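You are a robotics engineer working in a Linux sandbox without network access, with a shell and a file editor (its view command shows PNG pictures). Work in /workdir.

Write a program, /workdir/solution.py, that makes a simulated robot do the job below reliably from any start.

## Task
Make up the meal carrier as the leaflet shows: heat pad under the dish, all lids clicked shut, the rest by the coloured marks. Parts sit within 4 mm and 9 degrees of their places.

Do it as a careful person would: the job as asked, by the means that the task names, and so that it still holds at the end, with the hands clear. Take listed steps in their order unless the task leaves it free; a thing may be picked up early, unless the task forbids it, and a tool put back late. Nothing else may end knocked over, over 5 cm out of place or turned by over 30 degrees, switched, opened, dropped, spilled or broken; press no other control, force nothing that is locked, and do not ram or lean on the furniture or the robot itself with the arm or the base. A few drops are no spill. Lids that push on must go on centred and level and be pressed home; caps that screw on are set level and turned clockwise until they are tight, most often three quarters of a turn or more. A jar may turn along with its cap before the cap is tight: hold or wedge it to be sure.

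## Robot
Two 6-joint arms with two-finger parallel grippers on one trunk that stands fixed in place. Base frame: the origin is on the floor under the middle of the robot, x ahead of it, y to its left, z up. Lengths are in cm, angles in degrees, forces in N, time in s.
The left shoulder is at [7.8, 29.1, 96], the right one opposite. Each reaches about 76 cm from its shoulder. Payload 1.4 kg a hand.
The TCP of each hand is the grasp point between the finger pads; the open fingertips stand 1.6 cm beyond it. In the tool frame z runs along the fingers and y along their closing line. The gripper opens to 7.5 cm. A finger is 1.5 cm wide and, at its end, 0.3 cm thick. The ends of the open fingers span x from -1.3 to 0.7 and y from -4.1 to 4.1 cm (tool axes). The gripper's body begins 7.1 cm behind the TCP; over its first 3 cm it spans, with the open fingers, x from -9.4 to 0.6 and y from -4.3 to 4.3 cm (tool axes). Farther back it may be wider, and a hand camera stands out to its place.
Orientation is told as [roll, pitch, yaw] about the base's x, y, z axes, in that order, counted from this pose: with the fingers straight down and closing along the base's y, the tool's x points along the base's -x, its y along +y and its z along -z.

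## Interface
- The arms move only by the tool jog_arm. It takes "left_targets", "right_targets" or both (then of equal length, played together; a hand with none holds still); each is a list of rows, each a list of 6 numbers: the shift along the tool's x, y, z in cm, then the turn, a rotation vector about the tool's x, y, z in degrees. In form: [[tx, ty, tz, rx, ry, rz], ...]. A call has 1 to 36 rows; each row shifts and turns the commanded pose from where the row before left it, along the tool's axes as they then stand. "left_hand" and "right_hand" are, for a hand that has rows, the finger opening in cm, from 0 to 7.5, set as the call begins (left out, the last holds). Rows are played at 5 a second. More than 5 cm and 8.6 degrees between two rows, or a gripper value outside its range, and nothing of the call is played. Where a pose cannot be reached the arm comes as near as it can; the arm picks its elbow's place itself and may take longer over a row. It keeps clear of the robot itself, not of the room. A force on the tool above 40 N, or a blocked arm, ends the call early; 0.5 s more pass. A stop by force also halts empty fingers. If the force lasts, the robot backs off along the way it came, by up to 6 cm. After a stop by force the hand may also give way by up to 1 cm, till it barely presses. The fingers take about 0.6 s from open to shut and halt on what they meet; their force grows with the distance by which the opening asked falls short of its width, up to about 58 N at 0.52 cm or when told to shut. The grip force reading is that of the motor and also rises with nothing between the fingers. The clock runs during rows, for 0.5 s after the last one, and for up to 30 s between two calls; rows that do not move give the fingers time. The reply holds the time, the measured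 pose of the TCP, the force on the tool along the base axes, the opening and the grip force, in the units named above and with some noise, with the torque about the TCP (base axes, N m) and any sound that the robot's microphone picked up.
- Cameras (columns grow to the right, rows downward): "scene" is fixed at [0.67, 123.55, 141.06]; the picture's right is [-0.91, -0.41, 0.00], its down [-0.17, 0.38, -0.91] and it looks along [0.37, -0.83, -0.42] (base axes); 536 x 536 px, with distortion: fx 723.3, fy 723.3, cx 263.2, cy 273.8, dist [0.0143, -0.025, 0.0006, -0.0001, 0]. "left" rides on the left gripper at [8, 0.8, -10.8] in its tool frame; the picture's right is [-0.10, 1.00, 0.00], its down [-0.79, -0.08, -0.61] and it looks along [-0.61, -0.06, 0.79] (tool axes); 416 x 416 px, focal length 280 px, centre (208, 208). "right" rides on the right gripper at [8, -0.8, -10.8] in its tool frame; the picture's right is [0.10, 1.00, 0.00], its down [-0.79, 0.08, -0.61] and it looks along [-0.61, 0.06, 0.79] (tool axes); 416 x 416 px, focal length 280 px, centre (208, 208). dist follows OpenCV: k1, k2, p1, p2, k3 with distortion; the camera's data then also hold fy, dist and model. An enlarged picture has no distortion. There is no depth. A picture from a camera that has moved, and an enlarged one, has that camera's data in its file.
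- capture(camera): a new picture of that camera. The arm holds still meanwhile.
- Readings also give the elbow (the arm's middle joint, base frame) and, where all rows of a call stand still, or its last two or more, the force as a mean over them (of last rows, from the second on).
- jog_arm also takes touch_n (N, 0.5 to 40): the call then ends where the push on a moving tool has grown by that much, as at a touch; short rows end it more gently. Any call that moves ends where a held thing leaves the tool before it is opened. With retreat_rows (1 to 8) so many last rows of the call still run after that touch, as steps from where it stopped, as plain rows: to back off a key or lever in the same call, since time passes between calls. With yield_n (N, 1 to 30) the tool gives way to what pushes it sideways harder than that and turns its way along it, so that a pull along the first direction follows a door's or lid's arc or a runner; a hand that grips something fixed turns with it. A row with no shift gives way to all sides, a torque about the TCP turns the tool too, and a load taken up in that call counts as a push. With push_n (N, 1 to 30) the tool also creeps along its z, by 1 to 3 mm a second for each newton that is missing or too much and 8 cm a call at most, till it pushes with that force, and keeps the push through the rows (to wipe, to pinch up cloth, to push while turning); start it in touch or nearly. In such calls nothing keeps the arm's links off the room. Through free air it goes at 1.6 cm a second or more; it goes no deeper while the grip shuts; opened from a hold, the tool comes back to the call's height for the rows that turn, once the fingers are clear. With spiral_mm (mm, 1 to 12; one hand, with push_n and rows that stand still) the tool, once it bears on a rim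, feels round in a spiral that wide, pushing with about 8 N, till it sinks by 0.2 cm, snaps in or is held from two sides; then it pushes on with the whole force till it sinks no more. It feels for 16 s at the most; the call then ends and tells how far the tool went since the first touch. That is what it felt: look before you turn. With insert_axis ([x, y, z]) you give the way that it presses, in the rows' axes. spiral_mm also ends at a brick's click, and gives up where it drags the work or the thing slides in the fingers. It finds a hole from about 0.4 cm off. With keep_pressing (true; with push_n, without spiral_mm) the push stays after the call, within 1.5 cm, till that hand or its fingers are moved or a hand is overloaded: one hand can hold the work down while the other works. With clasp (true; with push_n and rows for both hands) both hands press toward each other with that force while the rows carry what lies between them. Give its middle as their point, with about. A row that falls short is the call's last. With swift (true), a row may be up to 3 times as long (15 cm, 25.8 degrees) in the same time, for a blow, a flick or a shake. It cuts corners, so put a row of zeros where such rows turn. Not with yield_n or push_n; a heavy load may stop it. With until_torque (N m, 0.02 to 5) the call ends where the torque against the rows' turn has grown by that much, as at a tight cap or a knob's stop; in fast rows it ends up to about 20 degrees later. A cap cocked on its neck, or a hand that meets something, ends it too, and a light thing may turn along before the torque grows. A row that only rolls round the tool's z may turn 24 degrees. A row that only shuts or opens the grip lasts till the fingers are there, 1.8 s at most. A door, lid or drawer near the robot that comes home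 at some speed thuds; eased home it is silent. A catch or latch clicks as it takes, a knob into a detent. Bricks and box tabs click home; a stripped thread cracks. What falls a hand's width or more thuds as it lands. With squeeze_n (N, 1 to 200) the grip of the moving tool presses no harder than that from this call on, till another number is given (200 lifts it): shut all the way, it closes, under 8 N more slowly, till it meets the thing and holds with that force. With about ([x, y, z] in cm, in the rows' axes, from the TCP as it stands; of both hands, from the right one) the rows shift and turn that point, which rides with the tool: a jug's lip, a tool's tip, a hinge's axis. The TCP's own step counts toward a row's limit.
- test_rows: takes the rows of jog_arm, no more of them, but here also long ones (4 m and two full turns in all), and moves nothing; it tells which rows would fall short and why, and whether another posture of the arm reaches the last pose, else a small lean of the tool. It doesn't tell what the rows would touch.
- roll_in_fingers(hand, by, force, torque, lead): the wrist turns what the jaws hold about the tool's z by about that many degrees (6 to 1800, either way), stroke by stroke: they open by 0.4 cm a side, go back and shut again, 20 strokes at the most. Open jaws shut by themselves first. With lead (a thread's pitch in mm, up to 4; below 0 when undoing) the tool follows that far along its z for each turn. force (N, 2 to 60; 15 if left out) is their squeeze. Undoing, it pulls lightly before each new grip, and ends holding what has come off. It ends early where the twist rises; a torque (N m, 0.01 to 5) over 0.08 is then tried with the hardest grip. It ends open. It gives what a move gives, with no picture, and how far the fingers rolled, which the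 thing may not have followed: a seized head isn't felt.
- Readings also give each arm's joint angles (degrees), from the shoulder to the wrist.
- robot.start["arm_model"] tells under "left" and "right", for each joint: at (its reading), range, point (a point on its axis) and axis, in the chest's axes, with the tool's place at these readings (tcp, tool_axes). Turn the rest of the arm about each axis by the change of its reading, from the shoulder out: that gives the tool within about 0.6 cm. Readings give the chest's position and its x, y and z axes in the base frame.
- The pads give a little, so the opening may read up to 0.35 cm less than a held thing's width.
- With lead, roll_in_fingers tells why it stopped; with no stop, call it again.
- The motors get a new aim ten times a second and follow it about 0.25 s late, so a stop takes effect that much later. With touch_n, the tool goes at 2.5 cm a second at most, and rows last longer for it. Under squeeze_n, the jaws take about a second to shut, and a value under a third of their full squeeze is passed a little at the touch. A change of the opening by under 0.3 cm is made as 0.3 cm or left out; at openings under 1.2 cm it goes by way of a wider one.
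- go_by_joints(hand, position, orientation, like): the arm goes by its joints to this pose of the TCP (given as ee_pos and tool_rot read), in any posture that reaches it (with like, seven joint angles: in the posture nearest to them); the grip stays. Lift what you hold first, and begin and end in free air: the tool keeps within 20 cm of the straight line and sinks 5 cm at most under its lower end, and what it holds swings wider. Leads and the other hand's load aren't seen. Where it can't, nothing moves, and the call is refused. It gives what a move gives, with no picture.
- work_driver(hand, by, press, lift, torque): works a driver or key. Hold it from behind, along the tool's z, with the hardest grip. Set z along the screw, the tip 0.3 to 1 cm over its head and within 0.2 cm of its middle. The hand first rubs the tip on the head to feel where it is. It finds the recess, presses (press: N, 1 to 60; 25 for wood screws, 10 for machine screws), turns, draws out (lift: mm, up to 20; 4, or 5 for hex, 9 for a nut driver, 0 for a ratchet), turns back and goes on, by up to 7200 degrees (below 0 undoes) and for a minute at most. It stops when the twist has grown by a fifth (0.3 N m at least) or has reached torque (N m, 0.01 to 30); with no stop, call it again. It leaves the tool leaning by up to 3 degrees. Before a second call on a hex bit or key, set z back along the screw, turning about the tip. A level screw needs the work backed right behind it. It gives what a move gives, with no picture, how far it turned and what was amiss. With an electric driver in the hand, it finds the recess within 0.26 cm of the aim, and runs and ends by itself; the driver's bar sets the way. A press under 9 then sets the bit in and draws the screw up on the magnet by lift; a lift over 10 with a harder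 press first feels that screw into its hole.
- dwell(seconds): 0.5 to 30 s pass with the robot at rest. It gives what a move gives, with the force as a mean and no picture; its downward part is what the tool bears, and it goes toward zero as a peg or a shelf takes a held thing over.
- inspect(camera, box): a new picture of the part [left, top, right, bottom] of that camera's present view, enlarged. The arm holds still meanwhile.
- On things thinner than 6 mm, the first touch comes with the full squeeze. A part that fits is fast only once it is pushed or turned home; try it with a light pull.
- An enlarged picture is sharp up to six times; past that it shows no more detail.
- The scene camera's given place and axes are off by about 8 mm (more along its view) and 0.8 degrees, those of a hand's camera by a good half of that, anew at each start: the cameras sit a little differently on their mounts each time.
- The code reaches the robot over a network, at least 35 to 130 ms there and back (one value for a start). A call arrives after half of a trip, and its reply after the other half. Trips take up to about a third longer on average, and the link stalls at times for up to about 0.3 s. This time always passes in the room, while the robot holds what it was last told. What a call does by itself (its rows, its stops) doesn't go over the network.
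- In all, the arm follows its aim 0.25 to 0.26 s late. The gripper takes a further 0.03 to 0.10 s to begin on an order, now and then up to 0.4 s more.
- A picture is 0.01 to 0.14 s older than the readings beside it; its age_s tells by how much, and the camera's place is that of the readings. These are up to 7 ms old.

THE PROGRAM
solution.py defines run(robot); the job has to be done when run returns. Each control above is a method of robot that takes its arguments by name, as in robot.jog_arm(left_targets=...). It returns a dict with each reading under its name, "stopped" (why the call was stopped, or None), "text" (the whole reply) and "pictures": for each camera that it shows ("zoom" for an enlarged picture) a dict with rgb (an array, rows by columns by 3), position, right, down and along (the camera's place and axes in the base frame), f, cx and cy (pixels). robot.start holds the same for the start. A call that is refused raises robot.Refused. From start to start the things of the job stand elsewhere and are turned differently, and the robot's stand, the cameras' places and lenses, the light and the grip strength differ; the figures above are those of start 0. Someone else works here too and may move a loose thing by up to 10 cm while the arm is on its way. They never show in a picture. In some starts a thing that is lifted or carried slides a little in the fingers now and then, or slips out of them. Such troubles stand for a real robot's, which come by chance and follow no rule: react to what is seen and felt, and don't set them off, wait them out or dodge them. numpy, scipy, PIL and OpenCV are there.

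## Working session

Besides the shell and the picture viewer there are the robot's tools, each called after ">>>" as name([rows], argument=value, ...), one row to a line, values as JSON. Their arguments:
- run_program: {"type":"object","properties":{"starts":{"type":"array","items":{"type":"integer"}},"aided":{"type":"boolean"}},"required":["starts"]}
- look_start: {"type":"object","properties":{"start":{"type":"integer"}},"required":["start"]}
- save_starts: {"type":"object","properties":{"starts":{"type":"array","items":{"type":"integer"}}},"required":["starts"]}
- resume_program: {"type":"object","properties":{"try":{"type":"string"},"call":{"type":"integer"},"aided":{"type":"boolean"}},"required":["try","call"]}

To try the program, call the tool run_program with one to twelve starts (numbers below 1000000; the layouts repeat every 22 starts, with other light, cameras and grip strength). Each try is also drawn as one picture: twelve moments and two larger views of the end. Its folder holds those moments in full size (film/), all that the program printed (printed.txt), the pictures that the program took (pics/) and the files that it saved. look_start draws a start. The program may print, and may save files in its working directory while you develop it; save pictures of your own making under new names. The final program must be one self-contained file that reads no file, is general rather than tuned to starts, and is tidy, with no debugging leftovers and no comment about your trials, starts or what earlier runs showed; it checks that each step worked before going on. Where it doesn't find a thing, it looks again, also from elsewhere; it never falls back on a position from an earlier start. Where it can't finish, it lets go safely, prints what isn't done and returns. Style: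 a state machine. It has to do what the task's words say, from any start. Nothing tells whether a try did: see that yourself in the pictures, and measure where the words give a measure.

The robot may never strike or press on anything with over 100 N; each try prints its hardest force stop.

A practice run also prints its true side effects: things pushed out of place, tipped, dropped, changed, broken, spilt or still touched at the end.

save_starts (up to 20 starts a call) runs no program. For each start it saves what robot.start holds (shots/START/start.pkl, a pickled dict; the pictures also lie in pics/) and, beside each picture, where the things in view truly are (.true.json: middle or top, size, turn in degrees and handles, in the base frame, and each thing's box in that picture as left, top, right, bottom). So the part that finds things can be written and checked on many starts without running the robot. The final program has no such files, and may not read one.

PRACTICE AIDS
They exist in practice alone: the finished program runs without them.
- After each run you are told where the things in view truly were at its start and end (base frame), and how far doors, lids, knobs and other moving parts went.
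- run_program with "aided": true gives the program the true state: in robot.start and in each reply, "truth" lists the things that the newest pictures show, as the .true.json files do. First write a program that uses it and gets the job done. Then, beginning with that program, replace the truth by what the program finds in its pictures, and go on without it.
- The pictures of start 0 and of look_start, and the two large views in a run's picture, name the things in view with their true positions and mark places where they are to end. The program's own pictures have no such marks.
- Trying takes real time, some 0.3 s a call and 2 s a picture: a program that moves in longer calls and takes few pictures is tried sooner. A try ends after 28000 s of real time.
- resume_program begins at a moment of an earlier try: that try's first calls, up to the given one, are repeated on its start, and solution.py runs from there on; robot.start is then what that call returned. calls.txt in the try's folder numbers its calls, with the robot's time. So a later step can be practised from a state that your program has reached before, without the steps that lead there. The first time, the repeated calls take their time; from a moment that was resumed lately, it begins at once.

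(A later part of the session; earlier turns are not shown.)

```bash
cd /workdir && python3 mk.py && wc -l build.py src/*.py && cat src/a_head.py src/b_shapes.py
```

```text
  1853 build.py
    73 src/a_head.py
   335 src/b_shapes.py
   291 src/c_vision.py
    93 src/d_kin.py
   150 src/e_joints.py
   197 src/f_arm.py
   133 src/g_plan.py
   260 src/h_world.py
   319 src/i_job.py
  3704 total
"""Makes up the meal carrier as its leaflet shows.

Lengths are in cm and angles in degrees. Poses are 4 x 4 matrices. The world
frame is the carrier's: origin in the middle of its top, x away from the robot,
y to the left, z up.
"""
import contextlib
import copy
import itertools
import math
from functools import cached_property, lru_cache

import cv2
import numpy as np
from scipy.ndimage import gaussian_filter1d
from scipy.spatial.transform import Rotation


# ---------------------------------------------------------------- poses

def shift(x=0.0, y=0.0, z=0.0):
    pose = np.eye(4)
    pose[:3, 3] = x, y, z
    return pose


def turn(axis, degrees):
    i, j = {"x": (1, 2), "y": (2, 0), "z": (0, 1)}[axis]
    cos, sin = math.cos(math.radians(degrees)), math.sin(math.radians(degrees))
    pose = np.eye(4)
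    pose[i, i], pose[i, j], pose[j, i], pose[j, j] = cos, -sin, sin, cos
    return pose


def inverse(pose):
    result = np.eye(4)
    result[:3, :3] = pose[:3, :3].T
    result[:3, 3] = -pose[:3, :3].T @ pose[:3, 3]
    return result


def apply(pose, points):
    return np.asarray(points, float) @ pose[:3, :3].T + pose[:3, 3]


def nudged(pose, step):
    """The pose shifted by step[:3] and turned about its own origin by step[3:], in outer axes."""
    result = pose.copy()
    result[:3, :3] = cv2.Rodrigues(np.radians(np.asarray(step[3:], float)))[0] @ pose[:3, :3]
    result[:3, 3] += step[:3]
    return result


def difference(goal, pose):
    """The step for which nudged(pose, step) is the goal."""
    rotation = Rotation.from_matrix(goal[:3, :3] @ pose[:3, :3].T)
    return np.r_[goal[:3, 3] - pose[:3, 3], rotation.as_rotvec(degrees=True)]


def yaw_of(pose):
    return math.degrees(math.atan2(pose[1, 0], pose[0, 0]))


def lean_of(pose):
    return math.degrees(math.acos(min(1.0, pose[2, 2])))


def upright(pose, height):
    return shift(pose[0, 3], pose[1, 3], height) @ turn("z", yaw_of(pose))


FINGERS_DOWN = turn("y", 180)


# ---------------------------------------------------------------- shapes

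def outline(half_x, half_y, radius, per_corner=12):
    """Points round a rounded rectangle, anticlockwise."""
    angle = (np.arange(4)[:, None] + np.linspace(0, 1, per_corner + 1)).ravel() * np.pi / 2
    corner = np.repeat([[1, 1], [-1, 1], [-1, -1], [1, -1]], per_corner + 1, axis=0)
    return corner * [half_x - radius, half_y - radius] + radius * np.c_[np.cos(angle), np.sin(angle)]


def sample_loop(corners, spacing):
    """Evenly spaced points along a closed polygon, and its direction at each."""
    steps = np.roll(corners, -1, axis=0) - corners
    lengths = np.linalg.norm(steps, axis=1) + 1e-9
    ends = np.cumsum(lengths)
    count = int(np.clip(ends[-1] / spacing, 20, 110))
    along = (np.arange(count) + 0.5) * ends[-1] / count
    i = np.searchsorted(ends, along)
    directions = steps[i] / lengths[i, None]
    return corners[i] + directions * (along - ends[i] + lengths[i])[:, None], directions


class Solid:
    """A convex stack of rounded rectangles, each given as height, half sizes and corner radius."""

    def __init__(self, colour, layers, at=(0, 0), hollows=()):
        self.colour, self.at, self.hollows = colour, np.array(at, float), hollows
        self.probes = np.linspace(0, 1, 96 if len(hollows) == 1 else 32) ** 1.5
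        self.layers = np.array(layers, float)
        self.corners = np.vstack([np.c_[outline(a, b, r) + at, np.full(52, z)] for z, a, b, r in layers])
        self.low, self.high = self.layers[0, 0], self.layers[-1, 0]
        _, self.half_x, self.half_y, self.radius = self.layers[np.argmax(self.layers[:, 1])]
        self.middle = np.r_[self.at, (self.low + self.high) / 2]
        self.bound = np.linalg.norm(self.corners - self.middle, axis=1).max()

    def distance(self, points):
        local = np.abs(points - self.middle)
        x, y = local[..., 0] - self.half_x + self.radius, local[..., 1] - self.half_y + self.radius
        side = np.hypot(np.maximum(x, 0), np.maximum(y, 0)) + np.minimum(np.maximum(x, y), 0) - self.radius
        end = local[..., 2] - (self.high - self.low) / 2
        result = np.hypot(np.maximum(side, 0), np.maximum(end, 0)) + np.minimum(np.maximum(side, end), 0)
        for hollow in self.hollows:
            result = np.maximum(result, -hollow.distance(points))
        return result

    def hides(self, points, eye, margin):
        rays = eye - points
        lengths = np.linalg.norm(rays, axis=1)
        rays = rays / lengths[:, None]
        nearest = np.sum((self.middle - points) * rays, axis=1)
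        close = np.linalg.norm(points + rays * nearest[:, None] - self.middle, axis=1) < self.bound + margin
        first = np.clip(nearest - self.bound, 0.25, lengths)[close]
        last = np.clip(nearest + self.bound, 0.25, lengths)[close]
        along = first[:, None] + (last - first)[:, None] * self.probes
        result = np.zeros(len(points), bool)
        result[close] = self.distance(points[close, None] + rays[close, None] * along[..., None]).min(axis=1) < margin
        return result


def disc(colour, radius, low, high, bevel=0.0, at=(0, 0)):
    top = radius - bevel
    layers = [(low, radius, radius, radius), (high - bevel, radius, radius, radius), (high, top, top, top)]
    return Solid(colour, layers if bevel else layers[:2], at)


def cone(colour, bottom, top, low, high):
    return Solid(colour, [(low, bottom, bottom, bottom), (high, top, top, top)])


def block(colour, half_x, half_y, radius, low, high, rounding=0.0, at=(0, 0), hollows=()):
    layers = []
    for angle in np.radians([-90, -60, -30, 0, 0, 30, 60, 90] if rounding else [-90, 90]):
        lower = len(layers) < (4 if rounding else 1)
        inset = rounding * (1 - math.cos(angle))
        height = (low + rounding if lower else high - rounding) + rounding * math.sin(angle)
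        layers.append((height, half_x - inset, half_y - inset, max(radius - inset, 0.01)))
    return Solid(colour, layers, at, hollows)


class Loaf(Solid):
    """A solid that is rounded all over: upright sides under a dome."""

    def __init__(self, colour, half_x, half_y):
        super().__init__(colour, [(0, half_x, half_y, half_y), (4, half_x, half_y, half_y)])
        around = np.radians(np.arange(0, 360, 9))
        x, y = (np.sign(wave) * np.abs(wave) ** 0.72 for wave in (np.cos(around), np.sin(around)))
        dome = [(4.25 - 1.78 * girth ** 2.5, 0.985 * girth) for girth in np.linspace(1, 0.1, 7)]
        self.corners = np.vstack([np.c_[half_x * girth * x, half_y * girth * y, np.full(len(x), z)]
                                  for z, girth in [(0, 0.82), (0.6, 1)] + dome])


class Basin(Solid):
    """The dish: rounded below, with thin walls round its filling."""

    def __init__(self):
        layers = [*block(None, 4.25, 5.75, 0.75, 0, 9, 0.3).layers[:4], (4.55, 4.25, 5.75, 0.75)]
        super().__init__(WHITE, layers, hollows=[block(None, 3.99, 5.49, 0.5, 2.5, 9)])


class Line:
    """A level closed line on a thing, with the colours within and without where they are known.
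    Of some lines only the side toward the eye (1) or the one away from it (-1) shows."""

    def __init__(self, half_x, half_y, radius, height, at=(0, 0), within=None, without=None, side=0):
        corners = np.c_[outline(half_x, half_y, radius) + at, np.full(52, height)]
        self.points, self.directions = sample_loop(corners, 0.35)
        self.change = np.zeros(3) if within is None else np.subtract(without, within)
        self.side = side

    def facing(self, eye):
        return self.side * np.cross(eye - self.points, self.directions)[:, 2] >= 0


def ring(radius, height, at=(0, 0), within=None, without=None, side=0):
    return Line(radius, radius, radius, height, at, within, without, side)


class Thing:
    """Solids and lines with a pose. It looks the same after a turn by its period; 0 stands for round."""

    def __init__(self, name, solids, lines=(), period=0, tint=None):
        self.name, self.solids, self.lines, self.period = name, solids, list(lines), period
        self.height = max([solid.high for solid in solids], default=0)
        self.bound = max([np.linalg.norm(solid.corners, axis=1).max() for solid in solids], default=0)
        self.tint = tint or (solids[0] if solids else None)
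        self.colours = [self.tint.colour] if self.tint and self.tint.colour else []
        self.pose = None

    def distance(self, points):
        local = apply(inverse(self.pose), points)
        return np.min([solid.distance(local) for solid in self.solids], axis=0)

    def belongings(self):
        """The things that it may stick in."""
        return []


class Hold:
    """A way to take a part: how wide it is there, where the fingertips meet it, the hand's yaws on it,
    and how far along the part they may go when the place itself is out of reach."""

    def __init__(self, width, height, at=(0, 0), yaws=None, slide=0):
        self.width, self.height, self.at, self.yaws, self.slide = width, height, at, yaws, slide


class Part(Thing):
    """A thing to be put in. Its seat is a pose on its host, and it goes in by `depth` to get there,
    the last `entry` of that with little room. A loose part is not centred by its seat."""

    def __init__(self, name, solids, lines, holds, squeeze, period=0, tint=None, loose=False):
        super().__init__(name, solids, lines, period, tint)
        self.holds, self.squeeze, self.squeezed, self.loose = holds, squeeze, self, loose
        self.host = self.seat = self.depth = self.entry = self.stand = self.last_place = None
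        self.snaps = self.snapped = self.done = False
        self.tries, self.misses, self.stops = 0, 0, []

    def belongings(self):
        return [self.host, self.stand]

    def lose(self):
        self.last_place, self.pose, self.done = self.pose[:2, 3], None, False

    def in_seat(self):
        middle = shift(z=self.height / 2)
        miss = inverse(self.host.pose @ self.seat @ middle) @ self.pose @ middle
        yaw = math.remainder(yaw_of(miss), self.period) if self.period else 0
        centred = math.hypot(*miss[:2, 3]) < (0.27 if self.loose else 0.34)
        return centred and abs(miss[2, 3]) < 0.3 and max(lean_of(miss), abs(yaw)) < 6

    def within_seat(self, pose):
        """A measured pose of the seated part, drawn in to the play that it has there."""
        miss = (pose - self.host.pose @ self.seat)[:2, 3]
        return shift(*(miss * min(0.13 / (np.linalg.norm(miss) + 1e-9) - 1, 0))) @ pose

    def on(self, host, seat, depth, snaps=False):
        self.host, self.seat, self.depth, self.entry, self.snaps = host, seat, depth, depth, snaps
        return self

    def into(self, carrier, pocket=None, raised=0.0, yaw=0):
        _, at, *_, depth = {**ROUND_POCKETS, **OBLONG_POCKETS}[pocket or self.name]
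        return self.on(carrier, shift(*at, raised - depth) @ turn("z", yaw), depth - raised)


GREY, DARK, WHITE = (118, 121, 130), (45, 46, 50), (215, 208, 199)
ORANGE, GREEN, YELLOW, TEAL = (200, 112, 42), (58, 135, 72), (195, 162, 42), (56, 135, 140)
GOLD, PURPLE, BROWN, PINK = (205, 178, 65), (132, 85, 155), (95, 60, 38), (205, 146, 157)
RED, BLUE, CRUST, PASTA = (185, 55, 50), (45, 88, 170), (165, 112, 55), (170, 132, 50)

# Round pockets: colour of the mark, place, radius of the hole, radii of the mark, depth.
ROUND_POCKETS = {
    "soup pot": (ORANGE, (8.8, 13.5), 2.6, 2.6, 3.1, 2.2),
    "pea pot": (GREEN, (8.8, 5.3), 2.6, 2.6, 3.1, 2.2),
    "custard pot": (YELLOW, (8.8, -2.9), 2.6, 2.6, 3.1, 2.2),
    "cup": (TEAL, (8.8, -12.5), 2.6, 2.6, 3.1, 2.6),
    "butter": (GOLD, (1.8, -8.2), 1.9, 1.9, 2.3, 0.8),
    "jam": (PURPLE, (-3.8, -8.2), 1.9, 1.9, 2.3, 0.8),
    "salt": (WHITE, (3.0, -14.8), 1.2, 1.2, 1.6, 1.6),
    "pepper": (BROWN, (-0.8, -14.8), 1.2, 1.2, 1.6, 1.6),
    "peg": (PINK, (-4.8, -14.8), 0.45, 0.9, 1.3, 1.6),
}
# Oblong pockets: colour of the stripe on the floor, place, half sizes, depth.
OBLONG_POCKETS = {
    "dish": (None, (-1.0, 10.3), 4.4, 5.9, 3.0),
    "roll": (None, (-1.0, -0.7), 4.45, 2.7, 1.2),
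    "fork": (RED, (-9.7, 8.8), 1.5, 8.1, 0.8),
    "spoon": (BLUE, (-9.7, -8.8), 1.5, 8.1, 0.8),
}
TABLE, TRAY_FLOOR = -3.6, -3.2


def make_carrier():
    hollows, lines = [], []
    for colour, at, hole, inner, outer, depth in ROUND_POCKETS.values():
        hollows.append(disc(None, hole, -depth, 5, at=at))
        lines += [ring(outer, 0, at, colour, GREY), ring(inner, 0, at, DARK if hole == inner else GREY, colour)]
    for stripe, at, half_x, half_y, depth in OBLONG_POCKETS.values():
        hollows.append(block(None, half_x, half_y, 0.3, -depth, 5, at=at))
        lines.append(Line(half_x, half_y, 0.3, 0, at, DARK, GREY))
        if stripe:
            lines.append(Line(0.4, 7.5, 0.01, 0.03 - depth, at, stripe, GREY))
    x, y = OBLONG_POCKETS["dish"][1]
    ribs = [block(None, 0.17, 5.15, 0.01, -3, -2.6, at=(x + side, y)) for side in (-2.93, 2.93)]
    carrier = Thing("carrier", [block(None, 13, 18, 1.5, TABLE, 0, hollows=hollows)] + ribs, lines)
    carrier.pose = np.eye(4)
    return carrier


def make_leaflet():
    """The room that is kept free for the leaflet, which leans back behind the carrier."""
    leaflet = Thing("leaflet", [block(WHITE, 2, 21.5, 0.01, 0, 30, at=(2, 0))])
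    leaflet.pose = shift(17.6, 0, TABLE) @ turn("y", 17)
    return leaflet


def make_tray():
    body = block(None, 15.55, 12.5, 1.0, 0, 1.0, hollows=[block(None, 15.2, 12.15, 0.7, TRAY_FLOOR - TABLE, 5)])
    return Thing("tray", [body], [Line(15.5, 12.45, 1.0, 1.0), Line(15.2, 12.15, 0.7, 0.8)], 180)


def make_pot(name, colour, height, inner, grip_height, filling=None):
    level = height - 0.5 if filling else 1
    body = Solid(colour, [(z, radius, radius, radius) for z, radius in ((0, 2.23), (0.23, 2.47), (height, 2.46))],
                 hollows=[disc(None, inner, level, 99)])
    pot = Part(name, [body], [ring(inner, height, side=1)], [Hold(5, grip_height)], 14, tint=disc(colour, 2.4, 0, height))
    if filling:
        pot.lines.append(ring(inner, level, within=filling, without=np.multiply(colour, 0.5), side=-1))
        pot.colours.append(filling)
    return pot


def make_portion(name, colour):
    return Part(name, [cone(colour, 1.75, 1.8, 0.7, 1.9), cone(WHITE, 1.7, 1.75, 0, 0.7)], [ring(1.8, 1.9)],
                [Hold(3.6, 1.0)], 10)


def make_shaker(name, colour):
    return Part(name, [disc(colour, 1.06, 0, 3.55), disc(WHITE, 1.1, 3.55, 4.5, 0.3)], [ring(0.8, 4.5)],
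                [Hold(2.2, 2.3)], 20)


def make_cutlery(name, colour):
    solids = [block(colour, 4.65, 1.2, 0.55, 0, 2, 0.53, at=(-3.14, 0)), block(None, 3.1, 1.3, 1.0, 0.6, 1.4, at=(4.66, 0))]
    return Part(name, solids, [], [Hold(2.4, 0.95, (-2.3, 0), (0, 180))], 30, 360, loose=True)


def make_parts(carrier):
    """The parts in the order of the leaflet."""
    pad = Part("heat pad", [block(RED, 2.5, 5.4, 0.53, 0, 1.6, 0.5)], [], [Hold(5, 0.5, yaws=(90,), slide=2.5)], 35, 180)
    pad.into(carrier, "dish").entry = 0.4
    walls = [Hold(0.26, 3.0, (4.12, 0), (-90, 90)), Hold(0.26, 3.0, (0, 5.62), (0, 180))]
    dish = Part("dish", [Basin()], [Line(3.99, 5.49, 0.5, 4.55, (0, 0), PASTA, WHITE, 1),
                                    Line(3.99, 5.49, 0.5, 2.5, (0, 0), PASTA, WHITE)],
                walls, 40, 180, block(PASTA, 3, 4.2, 1, 2.6, 3.4))
    dish.into(carrier, raised=pad.height)
    cover = Part("dish lid", [block(BLUE, 4.62, 6.11, 1.0, 0, 1.16, 0.45), block(WHITE, 0.6, 2.4, 0.1, 1.16, 2.83)],
                 [Line(0.6, 2.4, 0.1, 2.83)], [Hold(1.2, 1.4, yaws=(90,))], 40, 180)
    cover.on(dish, shift(z=dish.height - 0.68), 0.68, True)
    cup = make_pot("cup", TEAL, 8, 2.2, 5.0).into(carrier)
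    pots = [make_pot(name, ROUND_POCKETS[name][0], 5, 2.3, 2.7, filling).into(carrier) for name, filling in
            (("custard pot", (215, 200, 130)), ("pea pot", (120, 170, 75)), ("soup pot", (215, 140, 65)))]
    spout = Part("cup lid", [disc(TEAL, 2.9, 0, 1.14), disc(WHITE, 1.0, 1.14, 2.33)],
                 [ring(2.9, 1.14), ring(1.0, 2.33), ring(0.58, 2.33, side=1)], [Hold(5.8, 0.2)], 30)
    spout.on(cup, shift(z=cup.height - 0.75), 0.75, True)
    lids = [Part("snap lid", [disc(WHITE, 2.95, 0, 1.1, 0.12)], [ring(2.9, 1.05)], [Hold(5.9, 0.2)], 30)
            .on(pot, shift(z=pot.height - 0.7), 0.7, True) for pot in pots]
    bands = [ring(0.4, 1.6 * number + height, (0, 0), *colours) for number in range(8)
             for height, colours in ((0.75, (RED, WHITE)), (1.45, (WHITE, RED)))]
    straw = Part("straw", [disc(WHITE, 0.4, 0, 13.5)], bands, [Hold(0.8, 10.2)], 8, tint=disc(None, 0.4, 0, 13.5))
    straw.on(spout, shift(z=-6.8), 9.13)
    straw.stand = Thing("holder", [disc(WHITE, 1.1, 0, 3.5)], [ring(1.1, 3.5)])
    roll = Part("roll", [Loaf(CRUST, 4.25, 2.5)], [], [Hold(5, 1.4, yaws=(0,))], 2.5, 180, loose=True).into(carrier)
    roll.squeezed = Thing("roll", [Loaf(CRUST, 4.25, 2.25)], period=180)
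    pin = Solid(PINK, [(z, radius, radius, radius) for z, radius in ((0, 0.15), (0.38, 0.39), (1.6, 0.39))])
    peg = Part("peg", [disc(PINK, 0.9, 1.6, 3.4, 0.3), pin], [], [Hold(1.8, 1.9)], 25).into(carrier)
    peg.stand = Thing("holder", [disc(WHITE, 1.1, -0.2, 1.6)])
    return [pad, dish, cover, cup, *pots, spout, *lids, straw,
            make_portion("jam", PURPLE).into(carrier), make_portion("butter", GOLD).into(carrier), roll,
            peg, make_shaker("pepper", BROWN).into(carrier), make_shaker("salt", WHITE).into(carrier),
            make_cutlery("spoon", BLUE).into(carrier, yaw=-90), make_cutlery("fork", RED).into(carrier, yaw=-90)]


# The outline that a hand's camera sees of a finger, y counted from its pad.
FINGER_OUTLINE = np.array([[0.76, 2.1, -4.7], [0.66, 0.73, -1.15], [0.66, 0.24, 1.59],
                           [0.54, 0.02, 1.62], [-0.63, -0.04, 1.4], [-4.37, 0.17, -2.8]])
# Cuts across a finger: z, from x to x, thickness.
FINGER_CUTS = np.array([[1.6, -0.7, 0.66, 0.28], [-1.15, -3.0, 0.7, 0.75], [-4.7, -6.1, 0.8, 2.15], [-6.9, -9.9, 0.8, 2.5]])
OPEN = 7.5


def finger_pieces(width):
    """The corners of convex pieces that cover both fingers and their rail, in the tool frame."""
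    pieces = [np.array([(x, y, z) for x in (-9.9, 0.9) for y in (-6.5, 6.5) for z in (-6.8, -9)])]
    for side in (1, -1):
        for cuts in zip(FINGER_CUTS, FINGER_CUTS[1:]):
            pieces.append(np.array([(x, side * (width / 2 + y), z) for z, back, front, thick in cuts
                                    for x in (back, front) for y in (0, thick)]))
    return pieces


# The corners of the gripper's body and of its camera's bracket.
HAND_PIECES = [np.array([(x, y, z) for x in xs for y in (-half, half) for z in zs])
               for xs, half, zs in (((-8.6, 0), 4, (-9, -26)), ((0, 11), 2, (-10.5, -14.5)))]


def make_fingers():
    lines = []
    for side in (1, -1):
        corners = (FINGER_OUTLINE + (0, OPEN / 2, 0)) * (1, side, 1)
        for start, end, count in zip(corners, corners[1:], (24, 20, 3, 3, 24)):
            line = ring(1, 0, within=DARK, without=GREY)
            line.points = np.linspace(start, end, count + 4)[2:-2]
            line.directions = np.tile(side * (end - start) / np.linalg.norm(end - start), (count, 1))
            lines.append(line)
    return Thing("fingers", [], lines)
```

```bash
cd /workdir && cat src/c_vision.py src/d_kin.py src/e_joints.py
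```

```text
# ---------------------------------------------------------------- seeing

def chroma(rgb):
    """Two numbers for a colour that do not change with the shading."""
    log = np.log(np.asarray(rgb, np.float32) + 12)
    return np.stack([(log[..., 0] - log[..., 1]) * 0.707, (log[..., 0] + log[..., 1] - 2 * log[..., 2]) * 0.408], -1)


def look_up(image, pixels):
    flat = np.asarray(pixels, np.float32).reshape(-1, 2)
    padded = np.zeros((-(-len(flat) // 512) * 512 or 512, 2), np.float32)
    padded[:len(flat)] = flat
    values = cv2.remap(image, padded.reshape(-1, 512, 2), None, cv2.INTER_LINEAR)
    return values.reshape(len(padded), -1)[:len(flat)].reshape(pixels.shape[:-1] + image.shape[2:])


class View:
    """A picture with its camera's pose; `free` is 1 where the robot's own hand is not in the way."""

    def __init__(self, picture, pose, balance):
        self.rgb = picture["rgb"].astype(np.float32) * np.float32(balance)
        self.pose, self.focal = pose, picture["f"]
        self.centre = np.array([picture["cx"], picture["cy"]]) - 0.5
        self.free = np.zeros(self.rgb.shape[:2], np.float32)
        self.free[4:-4, 4:-4] = 1
        self.chroma = chroma(cv2.GaussianBlur(self.rgb, (0, 0), 0.8))

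    @cached_property
    def grain(self):
        """Near an edge, the unit vector at twice the angle of its normal; elsewhere about zero."""
        log = np.log(self.rgb + 25)
        fine, wide = cv2.GaussianBlur(log, (0, 0), 0.9), cv2.GaussianBlur(log, (0, 0), 3)
        dx, dy = (cv2.Sobel(fine - 0.7 * wide, cv2.CV_32F, *order) / 8 for order in ((1, 0), (0, 1)))
        xx, yy, xy = (np.sum(product, axis=2) for product in (dx * dx, dy * dy, dx * dy))
        grain = np.dstack([xx - yy, 2 * xy]) / (xx + yy + 0.0008)[..., None]
        return cv2.GaussianBlur(grain, (0, 0), 1.6)

    def likeness(self, colour):
        """How well each pixel has the colour, from 0 to 1."""
        hue = chroma(colour)
        size = np.linalg.norm(hue)
        if size < 0.1:
            bright = np.clip(self.rgb.mean(axis=2) / 40 - 1.8, 0, 1)
            return bright * np.exp(-0.5 * np.sum((self.chroma - hue) ** 2, axis=2) / 0.08 ** 2)
        along, across = self.chroma @ hue / size ** 2, self.chroma @ (hue[::-1] * np.float32([-1, 1])) / size ** 2
        angle = np.arctan2(across, along) / (0.14 + 0.045 / size)
        return np.clip(3.3 * along - 1.2, 0, 1) * np.clip(5 - 2 * along, 0, 1) * np.exp(-0.5 * angle ** 2)

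    def project(self, points):
        local = (points - self.pose[:3, 3]) @ self.pose[:3, :3]
        return self.centre + self.focal * local[..., :2] / np.maximum(local[..., 2:], 0.5)

    def cover(self, corners, border=7):
        hull = cv2.convexHull(np.clip(self.project(corners), -3000, 3000).round().astype(np.int32))
        cv2.fillConvexPoly(self.free, hull, 0)
        cv2.polylines(self.free, [hull], True, 0, border)


class Edges:
    """Points on the edges that a view should show of a thing, in the thing's own frame."""

    def __init__(self, thing, pose, view, others=()):
        points, directions, changes, hues, owners = [], [], [], [], []

        def add(where, way, change, hue, owner):
            for column, value in zip((points, directions, changes, hues), (where, way, change, hue)):
                column.append(np.broadcast_to(value, (len(where), np.shape(value)[-1])))
            owners.append(np.full(len(where), owner))

        for number, solid in enumerate(thing.solids):
            if solid.colour is not None:
                hull = cv2.convexHull(view.project(apply(pose, solid.corners)).astype(np.float32),
                                      clockwise=True, returnPoints=False).ravel()
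                hue = chroma(solid.colour)
                add(*sample_loop(solid.corners[hull], 0.3), np.zeros(3), hue * (np.linalg.norm(hue) > 0.2), number)
        eye = view.pose[:3, 3]
        for line in thing.lines:
            facing = line.facing(apply(inverse(pose), eye))
            add(line.points[facing], line.directions[facing], line.change, np.zeros(2), -1)
        self.points, self.directions, self.changes, self.hues = map(np.vstack, (points, directions, changes, hues))
        owners = np.concatenate(owners)
        world = apply(pose, self.points)
        seen = look_up(view.free, view.project(world)) > 0.9
        for number, solid in enumerate(thing.solids):
            test = seen & (owners != number)
            seen[test] = ~solid.hides(self.points[test], apply(inverse(pose), eye), -0.03)
        for other in (other for other in others if other is not thing):
            back = inverse(other.pose)
            for solid in other.solids if seen.any() else ():
                margin = 0.0 if solid.hollows else 0.12
                seen[seen] = ~solid.hides(apply(back, world[seen]), apply(back, eye), margin)
        self.share = seen.mean()
        self.points, self.directions = self.points[seen], self.directions[seen]
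        self.changes, self.hues = self.changes[seen], self.hues[seen]

    def pixels(self, pose, view):
        """Where the points fall in the picture, and the outward normals there."""
        pixels = view.project(apply(pose, self.points))
        along = view.project(apply(pose, self.points + 0.01 * self.directions)) - pixels
        return pixels, along[:, ::-1] * [-1, 1] / (np.linalg.norm(along, axis=1, keepdims=True) + 1e-9)

    def measure(self, pose, view, reach):
        """For each point, how many pixels farther out the picture's edge lies, and whether there is one."""
        pixels, normals = self.pixels(pose, view)
        offsets = np.arange(-reach - 3, reach + 3.01, 0.5)
        probes = pixels[:, None] + offsets[:, None] * normals[:, None]
        slope = gaussian_filter1d(look_up(view.rgb, probes), 1.3, axis=1, order=1, mode="nearest") * 2
        strength = np.linalg.norm(slope, axis=2) + 1e-6
        known = np.linalg.norm(self.changes, axis=1, keepdims=True)
        agreement = np.einsum("nsc,nc->ns", slope, self.changes / (known + 1e-9)) / strength
        weight = np.where(known > 0, np.clip(2.5 * agreement - 0.75, 0, 1), 1)
        tint = np.einsum("nsc,nc->ns", look_up(view.chroma, probes), self.hues)
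        fall = (np.roll(tint, 4, axis=1) - np.roll(tint, -4, axis=1)) / (np.sum(self.hues ** 2, axis=1)[:, None] + 1e-9)
        weight = weight * np.where(self.hues.any(axis=1)[:, None], np.clip(0.1 + 3 * fall, 0.05, 1), 1)
        peak = (strength > np.roll(strength, 1, axis=1)) & (strength >= np.roll(strength, -1, axis=1))
        merit = peak * (np.abs(offsets) <= reach) * weight * strength ** 2 / (strength ** 2 + 80)
        merit *= look_up(view.free, probes) > 0.9
        best = np.argmax(merit * np.exp(-0.5 * (offsets / reach) ** 2), axis=1).clip(1, len(offsets) - 2)
        rows = np.arange(len(best))
        before, top, after = (strength[rows, best + k] for k in (-1, 0, 1))
        found = offsets[best] + 0.25 * np.clip((before - after) / np.minimum(before - 2 * top + after, -1e-6), -1, 1)
        return found, merit[rows, best] > 0.1


def robust_step(rows, misses, prior, pull, reach):
    """The step that explains most of the misses, and its information matrix."""
    step = np.zeros(6)
    for scale in (0.5, 0.3, 0.2, 0.2):
        weight = 1 / (1 + ((misses - rows @ step) / (scale * reach)) ** 2) / 0.8 ** 2
        information = prior + rows.T @ (rows * weight[:, None])
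        step = np.linalg.solve(information, rows.T @ (misses * weight) + pull)
    return step, information


class Fit:
    """Refines a thing's pose by its edges in some views, from a guess with the given covariance.

    Its quality is the share of the expected edge points that are there; for that, each view may be a hair off.
    """

    def __init__(self, thing, guess, covariance, views, others=(), reaches=(5, 3, 2, 2), start=None):
        prior = np.linalg.inv(covariance)
        self.pose = guess if start is None else start
        for number, reach in enumerate(reaches):
            if number % 2 == 0:
                edges = [Edges(thing, self.pose, view, others) for view in views]
            rows, misses = [np.zeros((0, 6))], [np.zeros(0)]
            for edge, view in zip(edges, views):
                if len(edge.points):
                    found, good = edge.measure(self.pose, view, reach)
                    rows.append(self.gradient(edge, view)[good])
                    misses.append(found[good])
            step, information = robust_step(np.vstack(rows), np.concatenate(misses), prior,
                                            prior @ difference(guess, self.pose), reach)
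            self.pose = nudged(self.pose, step)
        self.covariance = np.linalg.inv(information)
        self.count, self.hits = sum(len(edge.points) for edge in edges), 0
        for row, miss in zip(rows, misses):
            rest = miss - row @ step
            rest -= row @ robust_step(row, rest, np.linalg.inv(spread(0.03, 0.03, 0.03, 0.1, 0.1, 0.1)), 0, 3)[0]
            self.hits += int(np.sum(np.abs(rest) < 0.8))
        self.quality = self.hits / max(self.count, 20)

    def gradient(self, edge, view):
        world = apply(self.pose, edge.points)
        pixels, normals = edge.pixels(self.pose, view)
        depth = (world - view.pose[:3, 3]) @ view.pose[:3, 2]
        local = np.c_[normals * view.focal, -np.sum(normals * (pixels - view.centre), axis=1)] / depth[:, None]
        push = local @ view.pose[:3, :3].T
        return np.c_[push, np.radians(np.cross(world - self.pose[:3, 3], push))]


def spread(*deviations):
    return np.diag(np.square(deviations))


def search_carrier(view, middle, heights):
    """The carrier's rough pose: the level place at which its coloured marks match the picture best."""
    cells = 3
    grid = np.mgrid[-36:36:1 / cells, -36:36:1 / cells].transpose(1, 2, 0) + middle
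    marks = []
    for yaw in range(-30, 31, 3):
        mark = np.zeros((38 * cells, 44 * cells, 2), np.float32)
        for colour, at, _, inner, outer, _ in ROUND_POCKETS.values():
            x, y = (apply(turn("z", yaw), (*at, 0))[:2] + (19, 22)) * cells * 16
            cv2.circle(mark, (int(y), int(x)), int((inner + outer) * cells * 8), chroma(colour).tolist(), 1, cv2.LINE_8, 4)
        marks.append((yaw, cv2.GaussianBlur(mark, (0, 0), 0.8)))
    best = (-1, None)
    for height in heights:
        pixels = view.project(np.dstack([grid, np.full(grid.shape[:2], height)]))
        flat = look_up(view.chroma, pixels)
        flat = flat - cv2.GaussianBlur(flat, (0, 0), 2.5)
        flat *= (look_up(view.free, pixels) / (np.linalg.norm(flat, axis=2) + 0.12))[..., None]
        for yaw, mark in marks:
            _, match, _, (column, row) = cv2.minMaxLoc(cv2.matchTemplate(flat, mark, cv2.TM_CCORR))
            if match > best[0]:
                best = (match, shift(*(grid[row, column] + (19, 22)), height) @ turn("z", yaw))
    return best[1]


class SideCamera:
    """The fixed camera. It looks across the hand cameras' line of sight, and so shows the depths that they can't."""

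    def __init__(self, robot):
        self.robot, self.whole = robot, robot.start["pictures"]["scene"]
        self.pose, self.balance, self.usable = camera_pose(self.whole), np.ones(3), False

    def enlarge(self, place, size):
        """A new view that is `size` wide at the place."""
        local = apply(inverse(self.pose), place)
        room = min(self.whole["rgb"].shape[:2]) - 1
        side = min(int(self.whole["f"] * size / local[2]), room)
        middle = self.whole["f"] * local[:2] / local[2] + (self.whole["cx"], self.whole["cy"])
        corner = np.clip(middle - side / 2, 0, room - side).astype(int)
        reply = self.robot.inspect(camera="scene", box=np.r_[corner, corner + side].tolist())
        return View(reply["pictures"]["zoom"], self.pose, self.balance)


def tint_points(thing):
    """Points within the thing that show its colour from every side."""
    solid = thing.tint
    box = np.mgrid[-1:1:5j, -1:1:5j, -1:1:3j].reshape(3, -1).T
    points = solid.middle + box * [0.85 * solid.half_x, 0.85 * solid.half_y, 0.35 * (solid.high - solid.low)]
    return points[solid.distance(points) < -0.02][::2]


def search(thing, views, places, orientations, others=()):
    """The poses, out of the places and orientations, at which the views show the thing best, each with its score."""
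    masks = []
    for view in views:
        masked = copy.copy(view)
        masked.free = view.free.copy()
        for other in others:
            for solid in other.solids:
                if solid.colour is not None:
                    masked.cover(apply(other.pose, solid.corners), 1)
        masks.append(masked.free)
    tinted = bool(thing.colours)
    tints = [np.max([view.likeness(colour) for colour in thing.colours], axis=0) if tinted else 1 for view in views]
    maps = [np.dstack([tint * mask, mask, view.grain * mask[..., None]]) for view, tint, mask in zip(views, tints, masks)]

    def colour_score(spots, points):
        sums = sum(look_up(layers[..., :2], view.project(spots[:, None] + points)).mean(axis=1)
                   for view, layers in zip(views, maps))
        return sums[:, 0] / (sums[:, 1] + 0.15)

    def edge_score(spots, pose):
        sums, count = np.zeros((len(spots), 2)), 1
        for view, layers in zip(views, maps):
            edges = Edges(thing, pose, view)
            if len(edges.points):
                points, normals = apply(pose, edges.points)[::2] - pose[:3, 3], edges.pixels(pose, view)[1][::2]
                doubled = np.c_[normals[:, 0] ** 2 - normals[:, 1] ** 2, 2 * normals[:, 0] * normals[:, 1]]
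                values = look_up(layers, view.project(spots[:, None] + points))
                sums += np.c_[np.einsum("snc,nc->s", values[..., 2:], doubled), values[..., 1].sum(axis=1)]
                count = max(count, len(points) / edges.share)
        return np.maximum(sums[:, 0], 0) / (sums[:, 1] + 0.4 * count)

    if tinted:
        places = places[colour_score(places, thing.tint.middle[None]) > 0.3]
    found = []
    for orientation in orientations:
        colours = colour_score(places, apply(orientation, tint_points(thing))) if tinted else np.ones(len(places))
        spots, colours = places[colours > 0.35], colours[colours > 0.35]
        _, blocks = np.unique(np.floor(spots / (7, 7, 1)), axis=0, return_inverse=True)
        for number in np.unique(blocks):
            inside = spots[blocks == number]
            scores = colours[blocks == number] * edge_score(inside, shift(*inside.mean(axis=0)) @ orientation)
            found.append((scores.max(), shift(*inside[scores.argmax()]) @ orientation))
    return sorted(found, key=lambda item: -item[0])


def locate(thing, guess, covariance, views, others):
    """The fit from the guess or, if that is poor, the best one within three deviations of it."""
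    best = Fit(thing, guess, covariance, views, others)
    if best.quality > 0.8:
        return best
    variances, ways = np.linalg.eigh(covariance[:3, :3])
    steps = [0.2 * np.arange(-count, count + 1) for count in (15 * np.sqrt(variances)).round()]
    places = guess[:3, 3] + np.stack(np.meshgrid(*steps), -1).reshape(-1, 3) @ ways.T
    orientations = [shift(*-guess[:3, 3]) @ guess]
    variances, ways = np.linalg.eigh(covariance[3:, 3:])
    for variance, way in zip(variances, ways.T):
        if variance > 15 and (thing.period or abs(way @ guess[:3, 2]) < 0.7):
            orientations += [nudged(orientations[0], np.r_[0, 0, 0, share * math.sqrt(variance) * way])
                             for share in (-2.4, -1.6, -0.8, 0.8, 1.6, 2.4)]
    for _, start in search(thing, views, places, orientations)[:4]:
        fit = Fit(thing, guess, covariance, views, others, start=start)
        best = fit if fit.hits > 1.05 * best.hits else best
    return best

# ---------------------------------------------------------------- the arms

class Kinematics:
    """One arm in the robot's base frame.

    Its six angles are azimuth, shoulder, elbow, wrist pitch, wrist yaw and roll,
    counted alike for the left and the right arm.
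    """
    MOVING = [0, 1, 3, 4, 5, 6]
    ZERO = np.array([0, 0, 0, 0, 90.0, 0])

    def __init__(self, model, chest):
        point = np.array(model["point"])[self.MOVING] + chest
        axis = np.array(model["axis"])[self.MOVING]
        side = np.sign(axis[0, 2])
        self.sign = np.array([side, 1, 1, 1, -side, side])
        self.low, self.high = np.sort([self.angles(r) for r in np.transpose(model["range"])], axis=0)
        self.shoulder = shift(point[0, 0], point[0, 1], point[1, 2])
        self.offset = np.linalg.norm((point[1] - point[0])[:2])
        self.upper = np.linalg.norm(point[2] - point[1])
        self.fore = np.linalg.norm(point[3] - point[2])
        bend = math.acos((point[2] - point[1]) @ (point[3] - point[2]) / self.upper / self.fore)
        self.straight = self.angles(model["at"])[2] - math.degrees(bend)
        wrist = point[4] - axis[4] * ((point[4] - point[3]) @ axis[4])
        self.link = np.linalg.norm(wrist - point[3])
        self.tool = np.array(model["tool_axes"]) @ (np.array(model["tcp"]) + chest - wrist)

    def angles(self, reading):
        return self.sign * (np.array(reading)[self.MOVING] - self.ZERO)

    def reading(self, q):
        return np.insert(self.sign * q + self.ZERO, 2, 0).tolist()

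    def skeleton(self, q):
        """The arm's foot, shoulder, elbow and wrist."""
        angles = np.radians([q[1], q[1] + q[2] - self.straight])
        steps = np.c_[np.sin(angles), np.zeros(2), np.cos(angles)] * [[self.upper], [self.fore]]
        return apply(self.shoulder @ turn("z", q[0]), np.cumsum([(0, 0, -15), (self.offset, 0, 15), *steps], axis=0))

    def forward(self, q):
        upper, fore = math.radians(q[1]), math.radians(q[1] + q[2] - self.straight)
        reach = self.offset + self.upper * math.sin(upper) + self.fore * math.sin(fore)
        height = self.upper * math.cos(upper) + self.fore * math.cos(fore)
        return (self.shoulder @ turn("z", q[0]) @ shift(reach, 0, height) @ turn("y", q[1] + q[2] + q[3] - 180)
                @ shift(z=-self.link) @ turn("x", q[4]) @ FINGERS_DOWN @ turn("z", q[5]) @ shift(*self.tool))

    def backward(self, pose):
        """The angles for a pose of the TCP; a pose that is too far gives a straight elbow."""
        wrist = apply(pose, -self.tool) - self.shoulder[:3, 3]
        azimuth = math.degrees(math.atan2(wrist[1], wrist[0]))
        m = turn("z", -azimuth) @ pose @ FINGERS_DOWN
        pitch, yaw = math.atan2(m[0, 2], m[2, 2]), -math.asin(np.clip(m[1, 2], -1, 1))
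        roll = -math.atan2(m[1, 0], m[1, 1])
        reach = math.hypot(wrist[0], wrist[1]) - self.offset + self.link * math.sin(pitch)
        height = wrist[2] + self.link * math.cos(pitch)
        cos = (reach ** 2 + height ** 2 - self.upper ** 2 - self.fore ** 2) / (2 * self.upper * self.fore)
        bend = math.acos(np.clip(cos, -1, 1))
        upper = math.atan2(reach, height) - math.atan2(self.fore * math.sin(bend), self.upper + self.fore * math.cos(bend))
        shoulder, elbow = math.degrees(upper), math.degrees(bend) + self.straight
        return np.array([azimuth, shoulder, elbow, 180 + math.degrees(pitch) - shoulder - elbow,
                         math.degrees(yaw), math.degrees(roll)])

    def limited(self, q, room):
        low = np.maximum(self.low, np.where(np.arange(6) == 2, self.straight + 2, -math.inf))
        return np.clip(q, low + room, self.high - room)

    def margin(self, q):
        """How far the nearest joint is from its end, or the elbow from being straight."""
        return min(np.min(q - self.low), np.min(self.high - q), q[2] - self.straight - 6)


def slopes(function, values):
    """How the pose that the function gives changes with each of its values."""
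    pose = function(values)
    columns = []
    for step in np.eye(len(values)) * 1e-3:
        moved = function(values + step)
        spin = moved[:3, :3] @ pose[:3, :3].T
        columns.append(np.r_[moved[:3, 3] - pose[:3, 3], np.degrees([spin[2, 1], spin[0, 2], spin[1, 0]])])
    return np.transpose(columns) * 1e3


def read_pose(reply, hand):
    roll, pitch, yaw = reply[hand + "_tool_rot"]
    return shift(*reply[hand + "_ee_pos"]) @ turn("z", yaw) @ turn("y", pitch) @ turn("x", roll) @ FINGERS_DOWN


def camera_pose(picture):
    pose = shift(*picture["position"])
    pose[:3, :3] = Rotation.from_matrix(np.c_[picture["right"], picture["down"], picture["along"]]).as_matrix()
    return pose


SHOULDER, ELBOW, WRIST = 1, 2, [3, 4, 5]


class Interrupted(Exception):
    """The robot has stopped a move: the hand met something, or lost what it held."""


class Joints:
    """Drives one arm by its joint angles and makes up for their friction.

    A joint at rest stays put while its command is within a band, `sag` +- `friction` from its reading.
    """
    BACKLASH = np.array([0.13, 0, 0, 0, 0, 0])
    STIFFNESS = np.array([1.4, 1.4, 1.4, 0.17, 0.17, 0.17])  # N m a degree

    def __init__(self, robot, hand):
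        self.robot, self.hand = robot, hand
        self.kin = Kinematics(robot.start["arm_model"][hand], np.array(robot.start["chest position"]))
        self.sag = self.unloaded_sag = np.array([0, 0.05, -0.7, 0.35, 0, 0])
        self.friction = np.array([0.35, 1.75, 1.0, 1.15, 1.15, 0.9])
        self.sag_doubt = np.full(6, 0.3)
        self.breakaway = {1: np.full(6, 0.2), -1: np.full(6, 0.2)}
        self.q = self.kin.backward(read_pose(robot.start, hand))
        self.sliding = np.zeros(6), np.zeros(6)
        self.heard = ""
        self.take(robot.start)
        self.command, self.commanded_pose = self.motors, self.kin.forward(self.motors)

    def take(self, reply):
        """Keeps the readings of a reply; the TCP's place refines the rounded joint angles."""
        q = self.kin.angles(reply[self.hand + "_joint angles"])
        weight = np.array([100, 100, 100, 25, 25, 25])
        a = slopes(self.kin.forward, q) * weight[:, None]
        miss = difference(read_pose(reply, self.hand), self.kin.forward(q)) * weight
        self.note(q + np.linalg.solve(a.T @ a + np.eye(6) * 1000, a.T @ miss))
        self.width = reply[self.hand + "_grip_width"]
        self.force = np.array(reply.get(self.hand + "_mean force", reply[self.hand + "_ft_force"]))

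    def note(self, motors):
        self.motors = motors
        self.q = np.clip(self.q, motors - self.BACKLASH, motors + self.BACKLASH)

    def relaxed(self, q, command):
        """The command in the middle of each joint's band; a joint with backlash keeps its command."""
        return np.where(self.BACKLASH > 0, command, q + self.sag)

    def steps(self, start, goal):
        """Commands from one to another that are at most a row apart."""
        step = difference(self.kin.forward(goal), self.kin.forward(start))
        if np.linalg.norm(step[:3]) < 4.8 and np.linalg.norm(step[3:]) < 8.3:
            return [goal]
        return self.steps(start, (start + goal) / 2) + self.steps((start + goal) / 2, goal)

    def row_to(self, command):
        """The next row. The robot takes rows to two decimals, so the rounding is made and kept track of here."""
        row = difference(inverse(self.commanded_pose) @ self.kin.forward(command), np.eye(4)).round(2)
        self.command, self.commanded_pose = command, self.commanded_pose @ nudged(np.eye(4), row)
        return row.tolist()

    def play(self, commands, grip=None, **options):
        """Plays the commanded joint angles, one a row, or more rows where the step is too long."""
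        commands = [self.command] + [self.kin.limited(command, 0.5) for command in commands]
        commands = [step for start, goal in zip(commands, commands[1:]) for step in self.steps(start, goal)]
        if grip is not None:
            options[self.hand + "_hand"] = float(np.clip(grip, 0, OPEN))
        for first in range(0, len(commands), 36):
            rows = [self.row_to(command) for command in commands[first:first + 36]]
            reply = self.robot.jog_arm(**{self.hand + "_targets": rows}, **options)
            self.take(reply)
            self.heard += reply["text"]
            if reply["stopped"] or "out of reach" in reply["text"]:
                self.back_off(0.8 if reply["stopped"] else 0)
                raise Interrupted(reply["stopped"] or "a pose was out of reach")

    def stay(self, rows, **options):
        self.play([self.command] * rows, **options)

    def shut(self, squeeze):
        """Closes the fingers on a thing, whose weight will then change the sag."""
        for _ in range(6):
            before = self.width
            self.stay(1, grip=0, squeeze_n=squeeze)
            if before - self.width < 0.05:
                break
        self.unloaded_sag, self.sag_doubt = self.sag, self.sag_doubt + [0, 0.4, 0.4, 0.3, 0.1, 0.1]

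    def release(self, opening):
        self.sag, self.sag_doubt = self.unloaded_sag, self.sag_doubt + 0.1
        self.play([self.relaxed(self.q, self.command)] * 3, grip=opening)

    def back_off(self, height):
        """After a call that has changed the robot's commanded pose: rises, and makes that pose known again."""
        start = self.kin.forward(self.motors)
        row = (0.75 * start[2, :3]).tolist() + [0, 0, 0]
        for _ in range(10):
            if self.kin.forward(self.motors)[2, 3] >= start[2, 3] + height:
                break
            self.take(self.robot.jog_arm(**{self.hand + "_targets": [row] * 2}))
        command = self.kin.limited(self.motors + self.sag, 0.5)
        pose = self.kin.forward(command)
        angles = Rotation.from_matrix((pose @ FINGERS_DOWN)[:3, :3]).as_euler("xyz", degrees=True)
        with contextlib.suppress(self.robot.Refused):
            self.take(self.robot.go_by_joints(hand=self.hand, position=pose[:3, 3].tolist(),
                                              orientation=angles.tolist(), like=self.kin.reading(command)))
        self.command, self.commanded_pose = command, pose

    def follow(self, path, learn=True, **options):
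        """Moves the links through the joint angles of the path; each motor leads by its friction."""
        commands, way, run, anchor = [], np.zeros(6), np.zeros(6), self.q
        start, lead = self.q, self.command - self.q
        for q in path:
            step = np.where(np.abs(q - anchor) > 0.06, q - anchor, 0)
            turned = (step != 0) & (np.sign(step) != way)
            way = np.where(turned, np.sign(step), way)
            run = np.where(turned, 0, run) + np.abs(step)
            lead = np.where(turned, self.sag + way * (self.friction + self.BACKLASH), lead)
            if not commands:
                commands.append(anchor + lead)
            commands.append(q + lead)
            anchor = anchor + step
        last = commands[-1]
        self.play(commands + [last] * 2 + [self.relaxed(path[-1], last)], **options)
        self.sag_doubt = np.hypot(self.sag_doubt, 0.004 * np.linalg.norm(path[-1] - start))
        self.sliding = last - self.motors, way * (run > 0.35)
        if learn:
            self.learn()

    def learn(self):
        """Corrects the bands of the joints that were sliding at the end of the last move."""
        lag, way = self.sliding
        miss = np.clip(lag - self.sag - way * self.friction, -0.6 - 2 * self.sag_doubt, 0.6 + 2 * self.sag_doubt)
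        variance = np.minimum(self.sag_doubt ** 2 + 0.02, 0.5)
        gain = np.abs(way) * variance / (variance + 0.08)
        self.sag = self.sag + gain * miss
        self.friction = np.clip(self.friction + 0.3 * way * (1 - gain) * miss, 0.15, 3)
        self.sag_doubt = np.sqrt(variance * (1 - gain))

    def tap(self, step):
        """Makes a very small step: the command leaves the band for a moment only."""
        way = np.sign(step) * (np.abs(step) > 0.06)
        start, middle = self.q, self.relaxed(self.q + step * np.abs(way), self.command)
        breakaway = np.where(way > 0, self.breakaway[1], self.breakaway[-1])
        pulse = self.relaxed(start, self.command) + way * (self.friction + breakaway + np.abs(step) / 0.8)
        self.play([pulse, pulse, middle, middle])
        went = (self.q - start) * way
        short = np.where(went < 0.03, np.maximum(np.abs(step), 0.3), np.abs(step) - went)
        for sign, values in self.breakaway.items():
            values += 0.7 * np.clip(short, -0.5, 0.5) * (way == sign)
```

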